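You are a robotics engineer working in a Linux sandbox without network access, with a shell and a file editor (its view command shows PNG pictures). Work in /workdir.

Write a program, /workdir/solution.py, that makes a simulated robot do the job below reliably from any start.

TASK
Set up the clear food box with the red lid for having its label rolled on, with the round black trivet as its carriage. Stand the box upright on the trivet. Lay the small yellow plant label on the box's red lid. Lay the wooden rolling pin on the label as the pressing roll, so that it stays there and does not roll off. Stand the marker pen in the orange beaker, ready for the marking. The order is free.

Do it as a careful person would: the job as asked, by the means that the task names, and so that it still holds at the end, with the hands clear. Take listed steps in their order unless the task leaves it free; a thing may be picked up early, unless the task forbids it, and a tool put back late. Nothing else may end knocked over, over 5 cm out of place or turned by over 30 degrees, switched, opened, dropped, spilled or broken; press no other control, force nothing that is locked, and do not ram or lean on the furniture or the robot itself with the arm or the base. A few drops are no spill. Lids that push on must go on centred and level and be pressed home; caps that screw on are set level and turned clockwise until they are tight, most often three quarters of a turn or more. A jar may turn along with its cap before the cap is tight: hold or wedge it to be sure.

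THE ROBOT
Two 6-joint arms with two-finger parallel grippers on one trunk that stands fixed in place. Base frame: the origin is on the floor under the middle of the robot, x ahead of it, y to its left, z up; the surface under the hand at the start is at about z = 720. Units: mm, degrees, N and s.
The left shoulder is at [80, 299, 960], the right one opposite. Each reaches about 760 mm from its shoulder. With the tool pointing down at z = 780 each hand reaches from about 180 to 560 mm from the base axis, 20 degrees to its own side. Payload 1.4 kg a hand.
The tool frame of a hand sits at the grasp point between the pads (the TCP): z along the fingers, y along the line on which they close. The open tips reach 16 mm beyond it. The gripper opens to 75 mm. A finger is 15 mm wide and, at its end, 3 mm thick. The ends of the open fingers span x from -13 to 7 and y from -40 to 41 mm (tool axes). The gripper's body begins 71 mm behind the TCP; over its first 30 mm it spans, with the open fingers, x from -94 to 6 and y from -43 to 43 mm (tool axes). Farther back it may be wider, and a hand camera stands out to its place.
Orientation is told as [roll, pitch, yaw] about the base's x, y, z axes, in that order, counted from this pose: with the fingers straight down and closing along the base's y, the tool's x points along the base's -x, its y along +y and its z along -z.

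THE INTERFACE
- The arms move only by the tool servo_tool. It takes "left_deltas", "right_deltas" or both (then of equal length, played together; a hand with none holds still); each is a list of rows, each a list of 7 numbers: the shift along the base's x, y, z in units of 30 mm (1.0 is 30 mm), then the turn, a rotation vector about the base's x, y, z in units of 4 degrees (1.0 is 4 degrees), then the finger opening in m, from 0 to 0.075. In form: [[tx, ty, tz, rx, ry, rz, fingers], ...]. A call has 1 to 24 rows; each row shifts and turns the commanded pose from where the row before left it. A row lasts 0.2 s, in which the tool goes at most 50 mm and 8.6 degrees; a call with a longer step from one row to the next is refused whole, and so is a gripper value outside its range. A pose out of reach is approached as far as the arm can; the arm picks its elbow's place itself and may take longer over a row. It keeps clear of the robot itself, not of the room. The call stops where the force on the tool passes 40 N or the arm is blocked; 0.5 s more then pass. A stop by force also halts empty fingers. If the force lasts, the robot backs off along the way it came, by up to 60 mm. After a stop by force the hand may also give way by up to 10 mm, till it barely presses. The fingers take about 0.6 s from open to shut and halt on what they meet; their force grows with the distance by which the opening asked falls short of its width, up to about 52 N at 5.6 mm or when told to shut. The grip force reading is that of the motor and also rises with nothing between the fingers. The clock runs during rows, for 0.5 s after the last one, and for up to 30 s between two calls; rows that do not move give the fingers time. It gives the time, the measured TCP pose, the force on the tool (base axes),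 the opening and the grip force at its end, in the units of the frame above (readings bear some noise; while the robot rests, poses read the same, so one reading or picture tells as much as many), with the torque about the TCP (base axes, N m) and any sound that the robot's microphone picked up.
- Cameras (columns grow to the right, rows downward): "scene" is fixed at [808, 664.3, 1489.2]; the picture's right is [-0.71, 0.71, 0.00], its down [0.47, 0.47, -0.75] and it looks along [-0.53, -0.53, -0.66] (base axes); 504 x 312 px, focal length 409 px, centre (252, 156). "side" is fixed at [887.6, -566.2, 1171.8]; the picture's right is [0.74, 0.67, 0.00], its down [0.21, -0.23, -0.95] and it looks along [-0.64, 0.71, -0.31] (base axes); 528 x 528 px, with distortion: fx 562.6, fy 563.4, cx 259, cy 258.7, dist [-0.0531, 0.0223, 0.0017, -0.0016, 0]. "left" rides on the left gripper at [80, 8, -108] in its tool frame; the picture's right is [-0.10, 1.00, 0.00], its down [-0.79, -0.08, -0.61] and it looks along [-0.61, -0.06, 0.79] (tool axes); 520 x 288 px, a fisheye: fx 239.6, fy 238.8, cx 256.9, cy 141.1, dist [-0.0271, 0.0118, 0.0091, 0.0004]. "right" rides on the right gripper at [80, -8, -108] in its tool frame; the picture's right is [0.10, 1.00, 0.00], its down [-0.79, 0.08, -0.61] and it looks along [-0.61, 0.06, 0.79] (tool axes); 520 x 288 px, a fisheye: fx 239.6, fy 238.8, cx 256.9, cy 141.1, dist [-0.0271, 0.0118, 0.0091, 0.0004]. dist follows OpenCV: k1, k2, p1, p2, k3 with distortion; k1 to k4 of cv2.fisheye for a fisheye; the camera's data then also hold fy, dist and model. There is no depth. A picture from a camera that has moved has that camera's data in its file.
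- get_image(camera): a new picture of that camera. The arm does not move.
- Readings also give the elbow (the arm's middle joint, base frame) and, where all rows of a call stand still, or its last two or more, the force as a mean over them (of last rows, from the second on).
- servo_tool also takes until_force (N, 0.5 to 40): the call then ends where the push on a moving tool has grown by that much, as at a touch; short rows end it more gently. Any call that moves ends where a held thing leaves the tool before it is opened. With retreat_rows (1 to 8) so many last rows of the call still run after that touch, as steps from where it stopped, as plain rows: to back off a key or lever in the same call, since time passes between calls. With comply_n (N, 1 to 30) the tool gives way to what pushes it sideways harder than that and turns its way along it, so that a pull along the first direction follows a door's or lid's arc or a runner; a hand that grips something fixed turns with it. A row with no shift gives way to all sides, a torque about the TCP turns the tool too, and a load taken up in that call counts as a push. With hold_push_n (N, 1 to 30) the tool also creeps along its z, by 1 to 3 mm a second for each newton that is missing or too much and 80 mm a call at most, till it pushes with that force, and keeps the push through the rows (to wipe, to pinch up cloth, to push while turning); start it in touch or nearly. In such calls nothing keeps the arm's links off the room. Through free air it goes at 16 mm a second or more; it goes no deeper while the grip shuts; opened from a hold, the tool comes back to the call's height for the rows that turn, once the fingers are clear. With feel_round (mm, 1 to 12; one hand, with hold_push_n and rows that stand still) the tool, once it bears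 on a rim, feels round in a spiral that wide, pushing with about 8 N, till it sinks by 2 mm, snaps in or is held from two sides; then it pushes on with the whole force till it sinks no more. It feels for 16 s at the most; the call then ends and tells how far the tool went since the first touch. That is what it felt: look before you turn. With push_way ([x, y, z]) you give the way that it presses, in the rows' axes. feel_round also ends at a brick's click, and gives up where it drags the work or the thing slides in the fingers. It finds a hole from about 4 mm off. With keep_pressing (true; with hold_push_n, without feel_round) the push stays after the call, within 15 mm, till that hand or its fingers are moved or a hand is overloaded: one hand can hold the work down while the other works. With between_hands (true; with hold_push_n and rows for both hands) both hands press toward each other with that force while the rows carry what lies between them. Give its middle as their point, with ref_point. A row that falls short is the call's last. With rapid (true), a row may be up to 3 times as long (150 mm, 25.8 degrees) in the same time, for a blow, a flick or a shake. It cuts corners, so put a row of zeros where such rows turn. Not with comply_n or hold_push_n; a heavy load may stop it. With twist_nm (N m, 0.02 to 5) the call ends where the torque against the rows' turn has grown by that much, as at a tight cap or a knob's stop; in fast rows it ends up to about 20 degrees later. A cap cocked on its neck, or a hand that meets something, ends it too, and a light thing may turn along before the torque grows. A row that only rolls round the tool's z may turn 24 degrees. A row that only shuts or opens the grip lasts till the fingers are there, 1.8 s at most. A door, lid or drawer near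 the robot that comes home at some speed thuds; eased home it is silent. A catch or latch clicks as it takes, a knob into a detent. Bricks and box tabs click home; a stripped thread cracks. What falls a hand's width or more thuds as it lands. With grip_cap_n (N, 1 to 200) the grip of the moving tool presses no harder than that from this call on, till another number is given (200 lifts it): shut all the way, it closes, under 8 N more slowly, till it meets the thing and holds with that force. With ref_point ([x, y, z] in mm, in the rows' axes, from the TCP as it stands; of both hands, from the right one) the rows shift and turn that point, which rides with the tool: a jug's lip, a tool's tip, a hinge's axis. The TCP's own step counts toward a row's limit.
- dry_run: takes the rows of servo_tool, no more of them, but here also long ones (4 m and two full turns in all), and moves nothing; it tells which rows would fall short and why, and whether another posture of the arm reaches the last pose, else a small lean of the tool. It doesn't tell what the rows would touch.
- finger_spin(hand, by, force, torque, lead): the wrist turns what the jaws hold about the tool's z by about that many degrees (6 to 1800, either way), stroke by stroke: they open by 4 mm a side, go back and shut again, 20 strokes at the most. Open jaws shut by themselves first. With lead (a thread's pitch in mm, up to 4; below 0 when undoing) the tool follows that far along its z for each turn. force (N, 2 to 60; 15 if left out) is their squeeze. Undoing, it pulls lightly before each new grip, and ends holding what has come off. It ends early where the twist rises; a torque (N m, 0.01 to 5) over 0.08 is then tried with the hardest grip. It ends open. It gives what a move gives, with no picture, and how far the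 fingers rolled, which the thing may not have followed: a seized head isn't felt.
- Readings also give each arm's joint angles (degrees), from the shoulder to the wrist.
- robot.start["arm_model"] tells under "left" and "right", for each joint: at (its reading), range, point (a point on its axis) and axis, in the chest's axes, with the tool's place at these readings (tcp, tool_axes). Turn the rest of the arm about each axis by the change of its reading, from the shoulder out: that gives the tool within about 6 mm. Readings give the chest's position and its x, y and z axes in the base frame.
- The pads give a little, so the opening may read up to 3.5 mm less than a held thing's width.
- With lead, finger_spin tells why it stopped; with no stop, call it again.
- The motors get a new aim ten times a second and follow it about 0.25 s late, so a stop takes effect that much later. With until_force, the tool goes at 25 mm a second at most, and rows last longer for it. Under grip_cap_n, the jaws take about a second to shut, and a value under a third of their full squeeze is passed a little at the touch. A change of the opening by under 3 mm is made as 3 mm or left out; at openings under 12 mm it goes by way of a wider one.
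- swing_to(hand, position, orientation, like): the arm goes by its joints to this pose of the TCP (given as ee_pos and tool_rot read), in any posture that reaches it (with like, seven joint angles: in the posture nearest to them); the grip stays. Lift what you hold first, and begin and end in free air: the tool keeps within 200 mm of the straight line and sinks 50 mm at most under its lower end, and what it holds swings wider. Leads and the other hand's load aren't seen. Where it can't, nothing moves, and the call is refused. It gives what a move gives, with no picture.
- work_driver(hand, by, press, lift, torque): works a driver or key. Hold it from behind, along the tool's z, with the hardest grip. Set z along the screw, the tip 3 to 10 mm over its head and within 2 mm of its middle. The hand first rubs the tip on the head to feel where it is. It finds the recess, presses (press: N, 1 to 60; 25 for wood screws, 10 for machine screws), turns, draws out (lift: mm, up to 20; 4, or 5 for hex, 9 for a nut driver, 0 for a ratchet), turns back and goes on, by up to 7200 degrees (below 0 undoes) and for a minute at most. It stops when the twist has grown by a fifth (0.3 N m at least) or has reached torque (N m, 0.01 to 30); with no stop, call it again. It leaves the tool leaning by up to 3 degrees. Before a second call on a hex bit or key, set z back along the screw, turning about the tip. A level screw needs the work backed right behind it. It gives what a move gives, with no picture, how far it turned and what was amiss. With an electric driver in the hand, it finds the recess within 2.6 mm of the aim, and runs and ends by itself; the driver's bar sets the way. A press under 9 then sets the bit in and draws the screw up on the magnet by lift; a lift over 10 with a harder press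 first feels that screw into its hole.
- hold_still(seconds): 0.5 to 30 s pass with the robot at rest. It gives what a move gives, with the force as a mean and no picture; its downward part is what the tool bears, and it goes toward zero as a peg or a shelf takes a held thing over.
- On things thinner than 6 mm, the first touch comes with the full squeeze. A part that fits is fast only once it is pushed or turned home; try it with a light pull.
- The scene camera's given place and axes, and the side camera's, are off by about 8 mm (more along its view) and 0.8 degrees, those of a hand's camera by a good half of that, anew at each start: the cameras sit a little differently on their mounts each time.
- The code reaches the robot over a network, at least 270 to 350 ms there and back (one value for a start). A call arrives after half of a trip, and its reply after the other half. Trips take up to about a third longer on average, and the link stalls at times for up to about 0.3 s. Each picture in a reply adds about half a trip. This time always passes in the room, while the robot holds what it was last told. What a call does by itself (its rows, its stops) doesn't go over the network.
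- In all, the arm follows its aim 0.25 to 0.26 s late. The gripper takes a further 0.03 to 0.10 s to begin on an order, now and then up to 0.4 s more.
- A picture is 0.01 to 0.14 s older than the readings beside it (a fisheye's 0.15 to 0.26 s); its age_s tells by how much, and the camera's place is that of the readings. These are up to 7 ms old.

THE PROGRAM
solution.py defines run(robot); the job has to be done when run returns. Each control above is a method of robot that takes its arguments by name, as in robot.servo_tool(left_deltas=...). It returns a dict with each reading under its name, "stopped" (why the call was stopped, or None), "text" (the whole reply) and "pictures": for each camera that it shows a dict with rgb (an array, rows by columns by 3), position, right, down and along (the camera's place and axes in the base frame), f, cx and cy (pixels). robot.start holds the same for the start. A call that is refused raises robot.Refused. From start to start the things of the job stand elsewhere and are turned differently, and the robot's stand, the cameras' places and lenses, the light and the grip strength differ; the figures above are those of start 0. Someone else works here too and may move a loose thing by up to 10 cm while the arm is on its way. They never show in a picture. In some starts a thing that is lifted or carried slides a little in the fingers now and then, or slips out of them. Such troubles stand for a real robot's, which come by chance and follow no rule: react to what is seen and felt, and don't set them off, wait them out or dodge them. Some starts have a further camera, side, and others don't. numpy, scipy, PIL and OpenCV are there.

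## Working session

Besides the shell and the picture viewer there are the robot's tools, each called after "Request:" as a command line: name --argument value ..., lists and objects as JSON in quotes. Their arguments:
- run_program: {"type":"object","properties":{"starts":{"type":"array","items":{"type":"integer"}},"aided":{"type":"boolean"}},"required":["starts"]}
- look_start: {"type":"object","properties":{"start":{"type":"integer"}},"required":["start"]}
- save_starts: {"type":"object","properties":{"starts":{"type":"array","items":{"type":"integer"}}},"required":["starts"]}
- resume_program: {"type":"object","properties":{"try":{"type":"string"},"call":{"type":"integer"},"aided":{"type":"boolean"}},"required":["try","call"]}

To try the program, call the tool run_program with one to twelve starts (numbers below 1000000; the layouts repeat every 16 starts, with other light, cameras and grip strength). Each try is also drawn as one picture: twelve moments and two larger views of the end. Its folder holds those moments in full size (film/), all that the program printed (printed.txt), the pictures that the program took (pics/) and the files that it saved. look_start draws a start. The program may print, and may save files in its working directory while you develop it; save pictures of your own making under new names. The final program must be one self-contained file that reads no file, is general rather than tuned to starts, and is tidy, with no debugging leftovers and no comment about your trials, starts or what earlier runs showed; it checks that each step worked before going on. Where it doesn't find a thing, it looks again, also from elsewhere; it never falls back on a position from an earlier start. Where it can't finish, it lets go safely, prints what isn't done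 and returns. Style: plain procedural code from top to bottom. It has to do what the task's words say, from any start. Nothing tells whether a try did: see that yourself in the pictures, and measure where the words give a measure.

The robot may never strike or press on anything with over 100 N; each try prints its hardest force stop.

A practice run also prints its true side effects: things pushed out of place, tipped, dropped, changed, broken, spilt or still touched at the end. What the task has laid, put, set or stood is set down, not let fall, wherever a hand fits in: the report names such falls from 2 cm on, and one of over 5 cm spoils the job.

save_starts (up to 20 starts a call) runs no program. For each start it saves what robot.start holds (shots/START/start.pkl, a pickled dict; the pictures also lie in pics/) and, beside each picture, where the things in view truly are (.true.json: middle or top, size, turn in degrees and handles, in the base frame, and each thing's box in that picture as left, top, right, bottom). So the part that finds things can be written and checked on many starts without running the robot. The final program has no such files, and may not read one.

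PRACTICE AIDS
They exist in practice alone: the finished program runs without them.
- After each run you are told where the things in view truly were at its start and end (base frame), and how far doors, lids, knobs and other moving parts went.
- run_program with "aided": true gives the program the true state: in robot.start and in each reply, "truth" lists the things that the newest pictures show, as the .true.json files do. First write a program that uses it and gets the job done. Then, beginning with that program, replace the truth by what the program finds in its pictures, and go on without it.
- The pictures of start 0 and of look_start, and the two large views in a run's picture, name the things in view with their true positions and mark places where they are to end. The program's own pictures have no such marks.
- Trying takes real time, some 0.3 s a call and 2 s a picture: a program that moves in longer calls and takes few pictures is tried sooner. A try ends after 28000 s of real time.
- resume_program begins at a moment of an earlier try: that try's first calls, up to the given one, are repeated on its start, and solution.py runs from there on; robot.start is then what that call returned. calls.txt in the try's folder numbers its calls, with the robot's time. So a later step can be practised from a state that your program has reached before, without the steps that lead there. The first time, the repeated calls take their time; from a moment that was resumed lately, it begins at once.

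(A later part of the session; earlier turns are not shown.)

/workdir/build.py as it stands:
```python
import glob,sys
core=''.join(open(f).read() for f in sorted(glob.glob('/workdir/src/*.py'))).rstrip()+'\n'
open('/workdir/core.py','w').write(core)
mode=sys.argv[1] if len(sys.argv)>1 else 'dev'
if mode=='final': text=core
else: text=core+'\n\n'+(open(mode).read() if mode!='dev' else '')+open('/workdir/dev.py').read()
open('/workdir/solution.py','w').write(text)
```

```bash
cd /workdir && python3 build.py final && wc -l solution.py && sed -n 1,420p solution.py
```

```text
1398 solution.py
"""Stack box, label and rolling pin on the trivet, and stand the marker pen in the beaker.

Things are found by matching their outlines in the pictures.  One Kalman filter holds
their poses together with the errors of the cameras and of the arms' joint readings,
so every look also tells where the fingers truly are.  Units: mm, degrees, N.
"""
import copy
import functools
import itertools

import cv2
import numpy as np
from numpy.lib.stride_tricks import sliding_window_view
from scipy.spatial import ConvexHull
from scipy.spatial.transform import Rotation

HANDS = ("left", "right")
JOINTS = [0, 1, 3, 4, 5, 6]
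TABLE = 720.0
OPEN = 75.0
UP = np.array([0.0, 0.0, 1.0])
BASE = (np.zeros(3), np.eye(3))
FINGERS_DOWN = np.diag([-1.0, 1.0, -1.0])

# Everything that is learnt while the job runs.
world = {}


# ---------------------------------------------------------------- geometry

def unit(v):
    return v / (np.linalg.norm(v, axis=-1, keepdims=True) + 1e-9)


def turn(vector):
    return cv2.Rodrigues(np.radians(np.asarray(vector, float)))[0]


def turn_vector(axes):
    return Rotation.from_matrix(axes).as_rotvec(degrees=True)


def from_angles(roll, pitch, yaw):
    return turn([0, 0, yaw]) @ turn([0, pitch, 0]) @ turn([roll, 0, 0])


def squared(axes):
    left, _, right = np.linalg.svd(axes)
    return left @ right


def heading(v):
    return np.degrees(np.arctan2(v[1], v[0]))


def level(angle):
    return turn([0, 0, angle])[:, 0]


def shifts(radii, step):
    """No shift, then level shifts by these lengths in all directions."""
    return [np.zeros(3)] + [radius * level(way) for radius in radii for way in range(0, 360, step)]


def better(*options):
    """The first of the options that begin with the greatest worth."""
    return max(options, key=lambda option: option[0])


def combine(outer, inner):
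    """A pose is (position, axes); this gives the pose of `inner`, told within `outer`."""
    return outer[0] + outer[1] @ inner[0], outer[1] @ inner[1]


def invert(pose):
    return -pose[1].T @ pose[0], pose[1].T


def carried(pose, points):
    return points @ pose[1].T + pose[0]


def shifted(pose, shift):
    return pose[0] + shift, pose[1]


def backed(pose, length):
    return shifted(pose, -length * pose[1][:, 2])


def difference(start, end):
    return np.r_[end[0] - start[0], turn_vector(end[1] @ start[1].T)]


def distance(start, end):
    return np.linalg.norm(end[0] - start[0])


# ---------------------------------------------------------------- shapes of the things

def rounded(length, width, radius, z, x=0.0, steps=7):
    corners = []
    for k, (sx, sy) in enumerate(((1, 1), (-1, 1), (-1, -1), (1, -1))):
        a = (k + np.linspace(0, 1, steps)) * np.pi / 2
        corners.append(np.c_[x + sx * (length / 2 - radius) + radius * np.cos(a),
                             sy * (width / 2 - radius) + radius * np.sin(a), np.full(steps, z)])
    return np.vstack(corners)


def upright(*rings):
    return np.vstack([rounded(2 * r, 2 * r, r, z, steps=13) for z, r in rings])


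def lying(*rings):
    return upright(*rings)[::2, [2, 0, 1]]


def block(xs, ys, zs):
    return np.array(list(itertools.product(xs, ys, zs)), float)


# Colours are told as (log brightness, greenness, warmth).  For each material: how it stands out
# at its edge in these and in glare, the shades it takes from shadow to full light, and their leeway.
MATERIALS = {
    "red": ((0.3, -8, 0, 0), [(4.4, -0.3, 0.38), (5.3, -0.4, 0.48), (6.1, -0.29, 0.34), (6.5, -0.1, 0.12)],
            (0.13, 0.16)),
    "orange": ((0.5, -7, 4, 0), [(4.5, -0.24, 0.42), (5.3, -0.28, 0.55), (5.8, -0.17, 0.5), (6.15, -0.07, 0.38)],
               (0.17, 0.14)),
    "iron": ((-1, -3, -8, 0), [(4.2, -0.02, 0.13), (5.3, -0.02, 0.08), (6.1, -0.01, 0.06)], (0.07, 0.11)),
    "yellow": ((0.3, 10, 0.5, 3.5), [(5.1, 0.13, 0.38), (6.1, 0.13, 0.28), (6.5, 0.11, 0.16), (6.7, 0.04, 0.04)],
               (0.07, 0.11)),
    "wood": ((1.8, 4, 0.5, 1.5), [(4.8, -0.06, 0.36), (5.3, -0.05, 0.36), (6.4, 0.04, 0.17), (6.7, 0.02, 0.04)],
             (0.05, 0.1)),
    "white": ((0.4, -5, -8, 1), [(5.2, 0, 0.13), (6.1, 0.01, 0.08), (6.7, 0, 0.02)], (0.035, 0.09)),
    "black": ((-1.5, -3, -7, 0), [(4.0, -0.02, 0.14), (5.3, -0.01, 0.11), (6.1, 0, 0.05)], (0.07, 0.13)),
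    "finger": ((-1.2, 0, -1, 0), [(3.8, 0, 0.1), (5.8, 0, 0.1)], (0.3, 0.4)),
}

# Convex parts (material, corners, number of edge samples) about the thing's middle, x along it.
# The box is known by its lid.
PARTS = {
    "box": [("red", np.vstack([rounded(168, 97, 25, -7), rounded(168, 97, 25, 5),
                               rounded(160, 90, 21, 9)]), 64),
            ("red", block((83, 85), (-24, 24), (-17, 4)), 16),
            ("red", block((-85, -83), (-24, 24), (-17, 4)), 16)],
    "trivet": [("iron", upright((2, 90), (7, 90), (9, 87)), 64)],
    "beaker": [("orange", upright((-57, 34), (56, 43)), 56)],
    "label": [("yellow", np.vstack([rounded(37, 62, 5, z, 34) for z in (-0.5, 0.5)]), 32),
              ("yellow", np.vstack([rounded(80, 11, 3, z, -12.5) for z in (-0.5, 0.5)]), 32)],
    "pen": [("black", lying((19.5, 9), (64, 9), (66.5, 7)), 20), ("white", lying((-61, 8.5), (19.5, 8.5)), 24),
            ("black", lying((-67.5, 6), (-61, 6)), 5)],
    "pin": [("wood", lying((-130, 25), (-127, 27.5), (127, 27.5), (130, 25)), 48),
            ("wood", lying((130, 9), (175, 13), (203, 11), (210, 7)), 20),
            ("wood", lying((-130, 9), (-175, 13), (-203, 11), (-210, 7)), 20)],
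}
HEIGHT = {"box": 59.5, "trivet": 9, "beaker": 57.5, "label": 1, "pen": 9, "pin": 27.5}
TOP = 9  # of the trivet and of the lid, over their middles
HEAD = np.array([34.0, 0.0, 0.0])  # the middle of the label's head
HEADINGS = {"box": range(0, 180, 6), "trivet": [0], "beaker": [0], "label": range(0, 360, 8),
            "pen": range(0, 360, 6), "pin": range(0, 180, 2)}

# The outline of one finger as its camera sees it, in tool axes, y counted from its pad.
FINGER_EDGE = np.array([[-48, 2.5, -32], [-32, 1, -17], [-20, 0.4, -2], [-8, 0.4, 14], [4.7, 0.4, 16],
                        [4.7, 2.9, 16], [5, 4.7, 6], [5, 6.1, -4], [5, 10.2, -18], [5, 16.5, -32]])


def solid(corners):
    """A convex body as its corners and the planes of its faces."""
    hull = ConvexHull(corners)
    return corners[hull.vertices], np.unique(hull.equations.round(3), axis=0)


SOLIDS = {name: [solid(corners) for _, corners, _ in parts] for name, parts in PARTS.items()}
SOLIDS["box"].append(solid(np.vstack([rounded(160, 88, 21, -4), rounded(148, 76, 18, -59)])))
BEAKER_WALLS = [solid(np.vstack([block((29, 34), (-11, 11), (-57,)), block((40, 44), (-14, 14), (57,))])
                      @ turn([0, 0, angle])) for angle in range(0, 360, 36)]
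STAND_HEIGHT = 93  # of the label on the glass that it lies on at first
LABEL_STAND = solid(upright((-STAND_HEIGHT, 34), (-2, 40)))
ROBOT_STAND = solid(block((-100, 145), (-420, 420), (860, 925)))
TABLE_TOP = solid(block((200, 1200), (-1000, 1000), (TABLE - 40, TABLE)))


@functools.lru_cache(maxsize=None)
def hand_solids(gap):
    """The two fingers, their slides, the gripper's body, its camera and the wrist, in tool axes."""
    finger = np.vstack([block((-7, 5), (0, 3), (16,)), block((-22, 5), (0, 6), (-4,)),
                        block((-72, 5), (0, 30), (-54,))]) + [0, gap / 2, 0]
    return [solid(corners) for corners in (
        finger, finger * [1, -1, 1], block((-90, 5), (-gap / 2 - 33, gap / 2 + 33), (-70, -54)),
        block((-94, 6), (-43, 43), (-100, -70)), block((0, 98), (-22, 22), (-128, -92)),
        block((-120, -10), (-35, 35), (-275, -100)))]


def separation(relative, first, second):
    """At least how far apart two solids are, the first having this pose within the second's axes."""
    return max((carried(pose, one[0]) @ other[1][:, :3].T + other[1][:, 3]).min(0).max()
               for pose, one, other in ((relative, first, second), (invert(relative), second, first)))


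def screened(points, eye, pose, planes):
    """Which points a solid hides from the eye."""
    near, far = (carried(invert(pose), p) @ planes[:, :3].T + planes[:, 3] for p in (eye, points))
    crossing = near / (near - far + 1e-9)
    return np.where(far < near, crossing, 0).max(1) < np.minimum(np.where(far < near, 1, crossing).min(1), 1)


# ---------------------------------------------------------------- the arms' kinematics

def read_arm_model(start, hand):
    model, chest = start["arm_model"][hand], np.array(start["chest position"])
    return {"at": np.array(model["at"])[JOINTS], "range": np.array(model["range"])[JOINTS],
            "point": np.array(model["point"])[JOINTS] + chest,
            "axis": unit(np.array(model["axis"])[JOINTS]),
            "tool": (np.array(model["tcp"]) + chest, squared(np.array(model["tool_axes"]).T))}


def chain(hand, joints):
    """The tool's pose at these joint angles, and a point and the direction of each axis."""
    arm = world["arm"][hand]
    link, points, axes = BASE, [], []
    for point, axis, angle in zip(arm["point"], arm["axis"], joints - arm["at"]):
        points.append(link[0] + link[1] @ point)
        axes.append(link[1] @ axis)
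        swing = turn(axis * angle)
        link = combine(link, (point - swing @ point, swing))
    return combine(link, arm["tool"]), np.array(points), np.array(axes)


def forward(hand, joints):
    return chain(hand, joints)[0]


def bearing(hand, point):
    return heading(point - world["arm"][hand]["point"][0])


def inverse(hand, pose, joints=None):
    """Joint angles that put the tool at this pose, or None."""
    arm = world["arm"][hand]
    if joints is None:
        joints = np.array([arm["axis"][0][2] * bearing(hand, pose[0]), 45, 65, 55, 90, 0.0])
    for _ in range(20):
        here, points, directions = chain(hand, joints)
        miss = difference(here, pose) * [1, 1, 1, 3, 3, 3]
        if np.linalg.norm(miss) < 0.05:
            return joints
        slopes = np.c_[np.radians(np.cross(directions, here[0] - points)), 3 * directions]
        step = np.linalg.solve(slopes @ slopes.T + 0.02 * np.eye(6), slopes @ miss)
        joints = np.clip(joints + step * min(1, 25 / np.abs(step).max()), *arm["range"].T)
    return None


def comfort(hand, joints):
    """1 or more with a well bent elbow and no joint near its limit, below 0 at the end of the arm's reach."""
    low, high = world["arm"][hand]["range"].T
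    return min((min(*(joints - low), *(high - joints)) - 3) / 15, (joints[2] - 18) / 42)


def leaning(towards, lean, sideways=0.0):
    """Tool axes with the camera behind, the fingertips swung `lean` degrees `towards` a heading."""
    return turn([0, 0, towards]) @ turn([sideways, 0, 0]) @ turn([0, -lean, 0]) @ FINGERS_DOWN


def take_readings(reply):
    world["reply"] = reply
    world["read"] = {hand: (np.array(reply[hand + "_ee_pos"]),
                            from_angles(*reply[hand + "_tool_rot"]) @ FINGERS_DOWN) for hand in HANDS}


def read_joints(hand):
    return np.array(world["reply"][hand + "_joint angles"])[JOINTS]


def read_gap(hand):
    return world["reply"][hand + "_finger_gap"]


# ---------------------------------------------------------------- the filter

# Six numbers for each of these, with their spread before anything is seen.
SPREAD = {"scene": [7, 7, 7, 0.6, 0.6, 0.6], "side": [7, 7, 7, 0.6, 0.6, 0.6]}
for side in HANDS:
    SPREAD[side + " mount"] = [4.5, 4.5, 4.5, 0.3, 0.3, 0.3]
    SPREAD[side + " offset"] = [1.0, 2.0, 2.0, 2.0, 1.8, 2.5]
    SPREAD[side + " play"] = [0.3, 0.35, 0.35, 0.5, 0.4, 0.4]
SPREAD.update({name: [30, 30, 0.5, 0.2, 0.2, 20] for name in PARTS})
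# How a held thing shifts in tool axes: always a little, and more when it slides between the pads.
GIVE = dict.fromkeys(PARTS, [0.5, 0.1, 0.5, 0.2, 0.7, 0.2]) | {"box": [2, 1, 2, 2, 2, 2]}
SLIDE = [8, 1, 8, 1.5, 10, 1.5]
SLOT = {name: np.arange(6) + 6 * k for k, name in enumerate(SPREAD)}


def begin(robot):
    start = robot.start
    take_readings(start)
    world.update(robot=robot, axes={}, lost=set(PARTS), held={}, seen_at={}, detail={},
                 found_at={}, taken_from={}, pen="outside", misses=dict.fromkeys(PARTS, 9),
                 state=np.zeros(6 * len(SPREAD)),
                 cov=np.diag(np.concatenate(list(SPREAD.values())) ** 2),
                 arm={hand: read_arm_model(start, hand) for hand in HANDS},
                 gap=dict.fromkeys(HANDS, OPEN), lead=dict.fromkeys(HANDS, np.zeros(6)),
                 force=dict.fromkeys(HANDS, np.zeros(3)),
                 fixed=[name for name in ("scene", "side") if name in start["pictures"]],
                 mount={hand: combine(invert(world["read"][hand]), given_pose(start["pictures"][hand]))
                        for hand in HANDS})


def values(key, state=None):
    return (world["state"] if state is None else state)[SLOT[key]]


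def joint_error(hand, state=None):
    return values(hand + " offset", state) + values(hand + " play", state)


def tool_pose(hand, state=None):
    """Where the tool truly is."""
    pose, joints = world["read"][hand], read_joints(hand)
    read, true = forward(hand, joints), forward(hand, joints + joint_error(hand, state))
    return pose[0] + true[0] - read[0], true[1] @ read[1].T @ pose[1]


def true_joints(hand):
    joints = read_joints(hand) + joint_error(hand)
    finer = inverse(hand, tool_pose(hand), joints)
    return joints if finer is None else finer


def thing_pose(name, state=None):
    """Where a thing is.  The filter tells a held thing in the axes of the tool that holds it."""
    numbers, hand = values(name, state), world["held"].get(name)
    pose = numbers[:3], turn(numbers[3:]) @ world["axes"][name]
    return combine(tool_pose(hand, state), pose) if hand else pose


def set_thing(name, pose, spread=None, hand=None):
    """Forget what was known of a thing and start again from this pose."""
    world["held"].pop(name, None)
    if hand:
        world["held"][name], pose = hand, combine(invert(tool_pose(hand)), pose)
    slot, world["axes"][name] = SLOT[name], pose[1]
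    world["state"][slot] = np.r_[pose[0], 0, 0, 0]
    world["cov"][slot, :] = world["cov"][:, slot] = 0
    world["cov"][slot, slot] = np.square(SPREAD[name] if spread is None else spread)
    world["lost"].discard(name)


def loosen(name, spread):
    world["cov"][SLOT[name], SLOT[name]] += np.square(spread)


def fade_play(hand):
    """The play in the joints is known less well the farther they have turned since the last look."""
    joints, slot = read_joints(hand), SLOT[hand + " play"]
    keep = np.exp(-0.15 - np.linalg.norm(joints - world["seen_at"].get(hand, joints)) / 50)
    world["seen_at"][hand] = joints
    world["state"][slot] *= keep
    world["cov"][slot, :] *= keep
    world["cov"][:, slot] *= keep
    loosen(hand + " play", np.sqrt(1 - keep ** 2) * np.array(SPREAD[hand + " play"]))


# ---------------------------------------------------------------- pictures

def given_pose(picture):
    axes = np.array([picture["right"], picture["down"], picture["along"]], float).T
    return np.array(picture["position"], float), squared(axes)


def colours(rgb):
    red, green, blue = np.moveaxis(cv2.GaussianBlur(rgb.astype(np.float32), (0, 0), 0.7), 2, 0)
    total = red + green + blue + 45
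    return np.log(total), (2 * green - red - blue) / total, (red - blue) / total


def material_maps(rgb):
    """For each material, side by side: how much each pixel stands out as it, and whether its shade suits."""
    bright, greenness, warmth = colours(rgb)
    colour = np.dstack([bright, greenness, warmth, np.maximum(bright - 6.1, 0)])
    maps = []
    for contrast, shades, leeway in MATERIALS.values():
        levels, greens, warms = np.transpose(shades)
        miss = np.linalg.norm([(bright - np.clip(bright, levels[0], levels[-1])) / 0.2,
                               (greenness - np.interp(bright, levels, greens)) / leeway[0],
                               (warmth - np.interp(bright, levels, warms)) / leeway[1]], axis=0)
        maps.append(np.dstack([colour @ contrast, np.clip(2.5 - 1.5 * miss, 0, 1)]))
    return np.hstack(maps).astype(np.float32)


def camera_pose(view, state=None):
    camera = view["camera"]
    if camera in HANDS:
        error, pose = values(camera + " mount", state), world["mount"][camera]
    else:
        error, pose = values(camera, state), given_pose(view["picture"])
    pose = pose[0] + error[:3], turn(error[3:]) @ pose[1]
    return combine(tool_pose(camera, state), pose) if camera in HANDS else pose


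def project(view, eye, points):
    picture = view["picture"]
    x, y, z = np.moveaxis((points - eye[0]) @ eye[1], -1, 0)
    k = picture.get("dist")
    if picture.get("model") == "fisheye":
        radius = np.hypot(x, y) + 1e-9
        angle = np.arctan2(radius, z)
        scale = angle * np.polyval([*k[::-1], 1], np.minimum(angle, 1.4) ** 2) / radius
        a, b = x * scale, y * scale
    else:
        a, b = x / np.maximum(z, 1), y / np.maximum(z, 1)
        if k is not None:
            r2 = np.minimum(a * a + b * b, 1.0)
            scale = np.polyval([k[4], k[1], k[0], 1], r2)
            a, b = (a * scale + 2 * k[2] * a * b + k[3] * (r2 + 2 * a * a),
                    b * scale + k[2] * (r2 + 2 * b * b) + 2 * k[3] * a * b)
    return np.stack([picture["f"] * a + picture["cx"] - 0.5,
                     picture.get("fy", picture["f"]) * b + picture["cy"] - 0.5], -1)


def sample(image, pixels):
```

```bash
cd /workdir && sed -n 420,900p solution.py
```

```text
def sample(image, pixels):
    pixels = pixels.astype(np.float32)
    return cv2.remap(image, pixels[..., 0], pixels[..., 1], cv2.INTER_LINEAR)


def sample_material(maps, pixels, material):
    width = maps.shape[1] // len(MATERIALS)
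    columns = np.clip(pixels[..., 0], 0, width - 1) + width * material
    return np.moveaxis(sample(maps, np.stack([columns, pixels[..., 1]], -1)), -1, 0)


def along_line(line, count, eye):
    """Points on a line of corners that look evenly spaced from the eye, and its direction at each."""
    steps, ranges = np.diff(line, axis=0), np.linalg.norm(line - eye, axis=1)
    arc = np.r_[0, np.cumsum(np.linalg.norm(np.diff(unit(line - eye), axis=0), axis=1))]
    at = (np.arange(count) + 0.5) * arc[-1] / count
    k = np.searchsorted(arc, at) - 1
    before, after = (at - arc[k]) * ranges[k], (arc[k + 1] - at) * ranges[k + 1]
    return line[k] + steps[k] * (before / (before + after))[:, None], unit(steps[k])


def outline(corners, eye):
    """The closed line round a convex part as seen from `eye`."""
    rays = corners - eye
    ahead = unit(unit(rays).mean(0))
    across = unit(np.cross(ahead, [0.3, 0.9, 0.1]))
    flat = rays @ np.array([across, np.cross(ahead, across)]).T / np.maximum(rays @ ahead, 1)[:, None]
    order = cv2.convexHull((1000 * flat).astype(np.float32), returnPoints=False)[:, 0]
    return corners[np.r_[order, order[0]]]


def edges(name, pose, eye):
    """Points on a thing's outline, the inward direction at each and its material's number."""
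    eye = pose[1].T @ (eye - pose[0])
    lines = [outline(corners, eye) for _, corners, _ in PARTS[name]]
    walls = [unit(np.cross(line[:-1] - eye, np.diff(line, axis=0))) for line in lines]
    found = []
    for k, (material, _, count) in enumerate(PARTS[name]):
        points, way = along_line(lines[k], count, eye)
        inward = unit(np.cross(points - eye, way))
        free = np.ones(count, bool)
        for wall in walls[:k] + walls[k + 1:]:
            free &= ((points - inward - eye) @ wall.T).min(1) < 0
        found.append(np.c_[points, inward, np.full(count, list(MATERIALS).index(material))][free])
    found = np.vstack(found)
    return found[:, :3], found[:, 3:6], found[:, 6]


def finger_edges(gap, eye):
    line = FINGER_EDGE + [0, gap / 2, 0]
    tip = [along_line(line[4:6], 2, eye), along_line(line, 30, eye)]
    points, way = np.vstack([t[0] for t in tip]), np.vstack([t[1] for t in tip])
    points, way = np.vstack([points, points * [1, -1, 1]]), np.vstack([way, way * [-1, 1, -1]])
    return points, unit(np.cross(points - eye, way)), np.full(len(points), list(MATERIALS).index("finger"))


def clear_pixels(view):
    """1 where the picture shows the room, 0 at its border and where it shows the robot."""
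    picture, camera, eye = view["picture"], view["camera"], camera_pose(view)
    clear = np.zeros(picture["rgb"].shape[:2], np.float32)
    clear[3:-3, 3:-3] = 1
    rows, columns = np.indices(clear.shape)
    clear[np.hypot(columns - picture["cx"], rows - picture["cy"]) > 1.06 * picture["f"]] = 0
    for hand in HANDS:
        solids = hand_solids(round(read_gap(hand)))[:4 if hand == camera else None]
        bodies = [carried(tool_pose(hand), corners) for corners, _ in solids]
        if camera not in HANDS:
            points, cube = chain(hand, read_joints(hand))[1], block(*[(-30, 30)] * 3)
            bodies += [np.vstack([a + cube, b + cube]) for a, b in zip(points[1:3], points[2:4])]
        for corners in bodies:
            line = along_line(outline(corners, eye[0]), 100, eye[0])[0]
            if hand == camera or ((line - eye[0]) @ eye[1][:, 2]).min() > 20:
                line = project(view, eye, line).round().astype(np.int32)
                cv2.fillPoly(clear, [line], 0)
                cv2.polylines(clear, [line], True, 0, 5)
    return clear


def edge_model(view, names, state, unknowns=True):
    """The edges of these things (and of the fingers) as a function of the state, made linear.

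    Gives their pixels, inward normals, materials and owners, which of them are in view,
    and the pixels' derivatives.
    """
    camera, eye = view["camera"], camera_pose(view, state)[0]

    def frame(name, at):
        return tool_pose(camera, at) if name == "fingers" else thing_pose(name, at)

    def points(at, step=0.0):
        return np.vstack([carried(frame(name, at), f[0] + step * f[1]) for name, f in zip(names, found)])

    def pixels(at, step=0.0):
        return project(view, camera_pose(view, at), points(at, step))

    found = [finger_edges(read_gap(camera), world["mount"][camera][0]) if name == "fingers"
             else edges(name, frame(name, state), eye) for name in names]
    owner = np.concatenate([[name] * len(f[0]) for name, f in zip(names, found)])
    here, places = pixels(state), points(state)
    shown = (owner == "fingers") | (sample(view["clear"], here[None])[0] > 0.9)
    for other in set(world["axes"]) - world["lost"]:
        for _, planes in SOLIDS[other]:
            shown &= (owner == other) | ~screened(places + UP, eye, frame(other, state), planes)
    slopes = np.zeros((*here.shape, len(state)))
    for key in SLOT if unknowns else ():
        if key.split()[0] in (camera, *names, *map(world["held"].get, names)):
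            for k in SLOT[key]:
                slopes[..., k] = (pixels(state + 0.01 * np.eye(len(state))[k]) - here) / 0.01
    return here, unit(pixels(state, 0.1) - here), np.hstack([f[2] for f in found]), owner, shown, slopes


def nearest_edges(view, pixels, normals, material, reach):
    """How far along its normal each edge lies in the picture, and how clear it is (0 to 1)."""
    steps = np.arange(-reach - 1.5, reach + 1.75, 0.5)
    likeness, suits = sample_material(view["maps"], pixels[:, None] + steps[:, None] * normals[:, None],
                                      material[:, None])
    rise, steps = likeness[:, 4:] - likeness[:, :-4], steps[2:-2]
    suits = 0.2 + 0.8 * np.maximum(suits[:, 5:-1], suits[:, 6:])
    peak = suits * (rise[:, 1:-1] >= rise[:, :-2]) * (rise[:, 1:-1] > rise[:, 2:])
    worth = peak * np.tanh(rise[:, 1:-1]) * np.exp(-0.5 * (steps[1:-1] / reach) ** 2)
    n, k = np.arange(len(pixels)), worth.argmax(1)
    before, top, after = rise[n, k], rise[n, k + 1], rise[n, k + 2]
    fine = 0.25 * (before - after) / np.minimum(before - 2 * top + after, -1e-6)
    return steps[k + 1] + np.clip(fine, -0.5, 0.5), peak[n, k] * np.clip(np.tanh(2.5 * top), 0, 1)


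def align(view, names):
    """Draw many states from the filter's spread and give the one whose edges fit best."""
    state, random = world["state"], np.random.default_rng(0)
    pixels, normals, material, owner, shown, slopes = edge_model(view, names, state)
    covered = ~shown & (sample(view["clear"], pixels[None])[0] > 0.9)
    root = np.linalg.cholesky(world["cov"])
    moves = slopes.reshape(-1, len(state)) @ root
    best = np.zeros((1, len(state)))
    for blur, scale in ((5, 1.0), (3.5, 0.45), (2.5, 0.25), (1.5, 0.12)):
        draws = best[random.integers(len(best), size=3000)] + scale * random.normal(size=(3000, len(state)))
        at = pixels + (draws @ moves.T).reshape(len(draws), -1, 2)
        maps = cv2.GaussianBlur(view["maps"], (0, 0), blur / 2)
        inner, suits = sample_material(maps, at + blur * normals, material)
        outer = sample_material(maps, at - blur * normals, material)[0]
        clear = np.where(owner == "fingers", shown, sample(view["clear"], at) * ~covered)
        fit = (np.tanh(inner - outer) * (0.2 + suits) * clear).sum(1)
        best = draws[np.argsort(-fit)[:12]]
    return state + root @ best[0]


def fit_edges(view, names, state):
    """One update of the filter, begun at `state`.

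    Gives the new state and covariance, and for each thing the share of its visible outline
    that matched and the share that is visible.
    """
    prior = np.linalg.inv(world["cov"])
    for reach in (6, 4, 3, 2):
        pixels, normals, material, owner, shown, slopes = edge_model(view, names, state)
        slopes = np.einsum("nck,nc->nk", slopes, normals)
        offset, clarity = nearest_edges(view, pixels, normals, material, reach)
        step = np.zeros(len(state))
        for _ in range(5):
            weight = shown * clarity / (1 + ((offset - slopes @ step) * 3 / reach) ** 2) / 2.5
            information = prior + slopes.T @ (slopes * weight[:, None])
            step = np.linalg.solve(information, slopes.T @ (weight * offset)
                                   + prior @ (world["state"] - state))
        state = state + step
    matched = shown * clarity * (np.abs(offset - slopes @ step) < 1.3)
    shares = {name: (matched[owner == name].sum() / max(shown[owner == name].sum(), 1),
                     shown[owner == name].mean()) for name in names}
    return state, np.linalg.inv(information), shares


def candidates(view, name, z, low, high):
    """The likeliest poses of a thing lying at height z between two corners of the table."""
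    eye, pitch, cells = camera_pose(view), 3.0, 40
    margin = int(1.3 * max(np.abs(corners).max() for _, corners, _ in PARTS[name]) / pitch) + 24
    grid = (np.arange(cells + 2 * margin) - margin - cells // 2) * pitch
    found = []
    for x, y in itertools.product(*[np.arange(a + 60, b + 59, 120) for a, b in zip(low, high)]):
        middle = np.array([x, y, z])
        pixels = project(view, eye, middle + np.dstack(np.meshgrid(grid, grid, [0], indexing="ij")))
        clear = sliding_window_view(sample(view["clear"], pixels) > 0.9, (cells, cells))
        if not clear[margin, margin].any():
            continue
        maps = {k: sliding_window_view(sample_material(view["maps"], pixels, k).copy(), (cells, cells), (1, 2))
                for k in {list(MATERIALS).index(part[0]) for part in PARTS[name]}}
        depth = np.clip(1.5 * np.linalg.norm(middle - eye[0]) / view["picture"]["f"], 3.5, 5)
        for angle in HEADINGS[name]:
            pose = (middle, turn([0, 0, angle]))
            points, inward, material = edges(name, pose, eye[0])
            rays = carried(pose, np.array([points + depth * inward, points - depth * inward])) - eye[0]
            spots = (eye[0] + rays * (z - eye[0][2]) / np.minimum(rays[..., 2:], -1) - middle)[..., :2]
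            spots = np.clip(np.round(spots / pitch).astype(int) + margin, 0, 2 * margin)
            fit, count = 0, 0
            for k, (likeness, suits) in maps.items():
                inner, outer = (tuple(s.T) for s in spots[:, material == k])
                shown = clear[inner] & clear[outer]
                fit += (np.tanh(likeness[inner] - likeness[outer]) * (0.2 + 0.8 * suits[inner]) * shown).sum(0)
                count += shown.sum(0)
            fit = fit / np.maximum(count, 0.7 * len(points))
            i, j = np.unravel_index(fit.argmax(), fit.shape)
            found.append((fit[i, j], middle + [grid[margin + i], grid[margin + j], 0], pose[1]))
    best = []
    for fit, place, axes in sorted(found, key=lambda f: -f[0]):
        if fit > 0.15 and len(best) < 4 and all(np.linalg.norm(place - p) > 15 or axes[:, 0] @ a[:, 0] < 0
                                                for p, a in best):
            best.append((place, axes))
    return best


# ---------------------------------------------------------------- looking

WORKPLACE = np.array([[200, -480], [800, 600]])
MAY_LIE_ON = {"box": ["trivet"], "label": ["trivet", "box"], "pin": ["trivet", "box"], "pen": ["trivet", "box"]}


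def remembered():
    return copy.deepcopy({key: world[key] for key in ("state", "cov", "axes", "lost")})


def match(view, names):
    """Update the filter with those of these things that are in view and match.  Gives their shares."""
    if names:
        _, _, _, owner, shown, _ = edge_model(view, names, world["state"], unknowns=False)
        names = [name for name in names if shown[owner == name].mean() > 0.15]
    if not names:
        return {}
    state, cov, shares = fit_edges(view, names, align(view, names))
    good = [name for name in names if shares[name][0] > 0.4]
    if good and good != names:
        state, cov, refitted = fit_edges(view, good, align(view, good))
        shares.update(refitted)
    if good:
        world.update(state=state, cov=cov)
    return shares


def steady_picture(camera):
    """A hand may swing on after a move, unseen by the readings: wait for two pictures that agree."""
    for _ in range(8):
        picture = world["robot"].get_image(camera=camera)["pictures"][camera]
        grey = np.log(picture["rgb"].astype(np.float32).mean(2) + 20)
        detail = unit((cv2.GaussianBlur(grey, (0, 0), 2) - cv2.GaussianBlur(grey, (0, 0), 6)).ravel())
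        last, world["detail"][camera] = world["detail"].get(camera), detail
        if camera not in HANDS or last is not None and detail @ last > 0.99:
            break
    return picture


def take_view(camera):
    picture = steady_picture(camera)
    view = {"camera": camera, "picture": picture, "maps": material_maps(picture["rgb"])}
    if camera in HANDS:
        world["read"][camera] = combine(given_pose(picture), invert(world["mount"][camera]))
        fade_play(camera)
        view["clear"] = clear_pixels(view)
        match(view, ["fingers"])
    return view


def look(hand=None):
    """Take a picture with every camera and learn from them, from this hand's first.  Gives the views."""
    known = sorted(set(PARTS) - world["lost"])
    views = [take_view(camera) for camera in sorted(HANDS, key=lambda other: other != hand) + world["fixed"]]
    for name in known:
        loosen(name, GIVE[name] if name in world["held"] else [0.5, 0.5, 0, 0, 0, 0.4])
    for view in views:
        view["clear"] = clear_pixels(view)
        view["shares"] = match(view, known)
    return views


def backing(shares, name):
    """The share of a thing's outline that matched in several views; less where little of it shows."""
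    matched, shown = np.transpose([some.get(name, (0, 0)) for some in shares])
    return matched @ shown / max(shown.sum(), 0.6)


def search(view, name):
    """The poses at which a thing fits one picture best: near its last place, and farther afield after each miss."""
    reach = 120 * (1 + (name in world["lost"]) + world["misses"][name])
    low, high = np.clip(values(name)[:2] + [[-reach], [reach]], *WORKPLACE)
    areas = [(TABLE + HEIGHT[name], low, high)] + [(TABLE + STAND_HEIGHT, low, high)] * (name == "label")
    for other in sorted(set(MAY_LIE_ON.get(name, ())) - world["lost"]):
        place = thing_pose(other)[0]
        if np.abs(place - values(name)[:3])[:2].max() < reach + 60:
            areas.append((place[2] + TOP + HEIGHT[name], place[:2] - 60, place[:2] + 60))
    kept, found = remembered(), []
    for pose in [pose for area in areas for pose in candidates(view, name, *area)]:
        set_thing(name, pose)
        state, _, shares = fit_edges(view, [name], world["state"])
        found.append((backing([shares], name), thing_pose(name, state)))
    world.update(kept)
    return [pose for worth, pose in sorted(found, key=lambda trial: -trial[0])[:3] if worth > 0.4]


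def guesses(views, name):
    """Poses, each with its spread, to which a thing may have slid or been moved."""
    if name not in world["lost"]:
        yield thing_pose(name), SLIDE if name in world["held"] else [10, 10, 1, 1, 2, 10]
    if name not in world["held"]:
        for view in sorted(views, key=lambda view: view["camera"] in HANDS):
            yield from ((pose, SPREAD[name]) for pose in search(view, name))


def check(views, name):
    """Seek a thing anew unless the views together bear out where it is thought to be."""
    worth, hand = backing([view["shares"] for view in views], name), world["held"].get(name)
    if worth > 0.6:
        return
    # Many a grey or steel thing looks a little like the pen, so it has to match better than the others.
    best = max(worth + 0.15, 0.65 if name == "pen" and not hand else 0.5), None
    for pose, spread in guesses(views, name):
        kept = remembered()
        set_thing(name, pose, spread, hand)
        shares = [match(view, [name]) for view in sorted(views, key=lambda view: view["camera"] in HANDS)]
        best = better(best, (backing(shares, name), remembered()))
        world.update(kept)
        if best[1] and best[0] > 0.7:
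            break
    if best[1]:
        world.update(best[1])
        world["misses"][name] = 0
    elif name in world["lost"]:
        world["misses"][name] += 1
    elif worth < 0.3 and not hand:
        world["lost"].add(name)


def confirm(name, hand=None):
    """Look again, also at what is held.  True if the thing is seen about where it was thought to be."""
    before, views = None if name in world["lost"] else thing_pose(name), look(hand)
    for other in {name: None} | world["held"]:
        check(views, other)
    return bool(before) and name not in world["lost"] and distance(before, thing_pose(name)) < 15


def beaker_filled(views):
    """Whether the pen shows against the orange wall in the beaker's mouth.  The beaker's pale floor is left out."""
    if "beaker" in world["lost"]:
        return False
    beaker, grid = thing_pose("beaker"), block(range(-36, 37, 2), range(-36, 37, 2), (56,))
    mouth = carried(beaker, grid[np.hypot(grid[:, 0], grid[:, 1]) <= 36])
    for view in views:
        eye = camera_pose(view)
        rays, pixels = unit(mouth - eye[0]), project(view, eye, mouth)[None]
        floor = mouth - beaker[0] - 110 * rays / rays[:, 2:]
        wall = (np.hypot(floor[:, 0], floor[:, 1]) > 40) & (rays[:, 2] < -0.2) & (sample(view["clear"], pixels) > 0.9)
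        warmth = sample(colours(view["picture"]["rgb"])[2], pixels)
        if (wall & (warmth < 0.22)).mean() > 0.035:
            return True
    return False


# ---------------------------------------------------------------- moving

# For each joint: the torque (N mm) that bends it by a degree, and the degrees by which it trails its aim.
STIFFNESS = np.array([1400, 1400, 1400, 175, 175, 175])
FRICTION = np.array([0.19, 0.66, 0.52, 0.42, 0.35, 0.33])


def obstacles(skip=()):
    """Placed solids that a hand has to keep clear of."""
    things = [("table", BASE, TABLE_TOP), ("robot", BASE, ROBOT_STAND)]
    things += [(name, thing_pose(name), body) for name in world["axes"] if name not in world["held"]
               for body in (BEAKER_WALLS if name == "beaker" else SOLIDS[name])]
    if "label" in world["axes"]:
        things.append(("stand", world["found_at"].get("label") or thing_pose("label"), LABEL_STAND))
    return [(pose, body, carried(pose, body[0])) for name, pose, body in things if name not in skip]


def clearance(pose, bodies, around):
    """The least room between some solids at this pose and the obstacles, up to 40 mm."""
    room = 40
    for body in bodies:
        corners = carried(pose, body[0])
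        for other_pose, other, others in around:
            if max(*(corners.min(0) - others.max(0)), *(others.min(0) - corners.max(0))) < room:
                room = min(room, separation(combine(invert(other_pose), pose), body, other))
    return room


def grip_of(name):
    """The pose of a held thing in the tool's axes."""
    return combine(invert(tool_pose(world["held"][name])), thing_pose(name))


def ease(hand, poses, gap, touched):
    """How easily a hand takes all these poses: 1 with room to spare, below 0 not at all.

    Its fingers alone may meet the `touched` things.
    """
    worth, bodies, around, untouched = 1, hand_solids(gap), obstacles(), obstacles(touched)
    for pose in poses:
        joints = inverse(hand, pose)
        if joints is None:
            return -9
        worth = min(worth, comfort(hand, joints), clearance(pose, bodies[:2], untouched) / 14,
                    (clearance(pose, bodies[2:], around) - 4) / 18)
    return worth


def aim(hand, joints, lead, force):
    """The pose to command so that the soft arm stands at these joints and exerts this force."""
    pose, points, axes = chain(hand, joints)
    bend = np.cross(axes, pose[0] - points) @ force / STIFFNESS
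    return forward(hand, joints - joint_error(hand) + lead + bend)


def play(paths, forces=None, **options):
    """Move the hands through these lists of joint angles, while their forces change to the given ones.

    False where the robot stopped on the way.
    """
    rows = {}
    for hand, path in paths.items():
        old, aims = world["force"][hand], []
        world["force"][hand] = forces[hand] if forces else old
        for before, joints, force in zip(path[:1] + path, path + path[-1:],
                                         np.linspace(old, world["force"][hand], len(path) + 1)):
            world["lead"][hand] = np.clip(world["lead"][hand] + 6 * (joints - before), -FRICTION, FRICTION)
            aims.append(aim(hand, joints, world["lead"][hand], force))
        steps = [difference(a, b) / [30, 30, 30, 4, 4, 4] for a, b in zip(aims, aims[1:])]
        rows[hand + "_deltas"] = [[*map(float, step), world["gap"][hand] / 1000] for step in steps]
    for first in range(0, len(steps), 24):
        chunk = {key: some[first:first + 24] for key, some in rows.items()}
        try:
            take_readings(world["robot"].servo_tool(**chunk, **options))
        except world["robot"].Refused:
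            return False
        if world["reply"]["stopped"]:
            for hand in paths:
                world["lead"][hand], world["force"][hand] = np.zeros(6), np.zeros(3)
            return False
    for hand, path in paths.items():
        world["lead"][hand] = np.clip(world["lead"][hand] + path[-1] - true_joints(hand), -FRICTION, FRICTION)
    return True


def shares_of(change, step):
    """Fractions of a way, rising smoothly to 1 with at most `step` mm or a fifth as many degrees a row."""
    rows = int(np.ceil(1.5 * max(np.linalg.norm(change[:3]), 5 * np.linalg.norm(change[3:]), 1) / step))
    time = np.linspace(0, 1, rows + 1)[1:]
    return time * time * (3 - 2 * time)


def glide(goals, step=10, forces=None):
    """Move the hands in straight lines to these poses."""
    changes = {hand: difference(tool_pose(hand), goal) for hand, goal in goals.items()}
    shares = max((shares_of(change, step) for change in changes.values()), key=len)
    paths = {hand: [true_joints(hand)] for hand in goals}
    for (hand, change), share in itertools.product(changes.items(), shares):
        place, axes = tool_pose(hand)
        joints = inverse(hand, (place + share * change[:3], turn(share * change[3:]) @ axes), paths[hand][-1])
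        if joints is None:
            return False
        paths[hand].append(joints)
    return play(paths, forces)


def settle(goals):
    """Take out what the soft joints left of a move."""
    for _ in range(3):
        if max(distance(tool_pose(hand), goal) for hand, goal in goals.items()) < 1.5 or not glide(goals, 4):
            break


def touch_down(hand, expected):
    """Lower a load in small steps till the hand stays behind them, and hand its weight over to what it met.

    Above the height at which the touch is expected, a short halt is only the joints' friction.
    """
    heights = [tool_pose(hand)[0][2]]
    for _ in range(int(heights[0] - expected) // 2 + 12):
        moved = glide({hand: shifted(tool_pose(hand), -2 * UP)}, 2)
        heights.append(tool_pose(hand)[0][2])
        steps = 2 if heights[-1] < expected + 5 else 5
        if not moved or len(heights) > steps and heights[-1 - steps] - heights[-1] < 1.2:
            break
    glide({hand: shifted(tool_pose(hand), 3 * UP)}, 0.7, {hand: np.zeros(3)})


def exert(forces):
```

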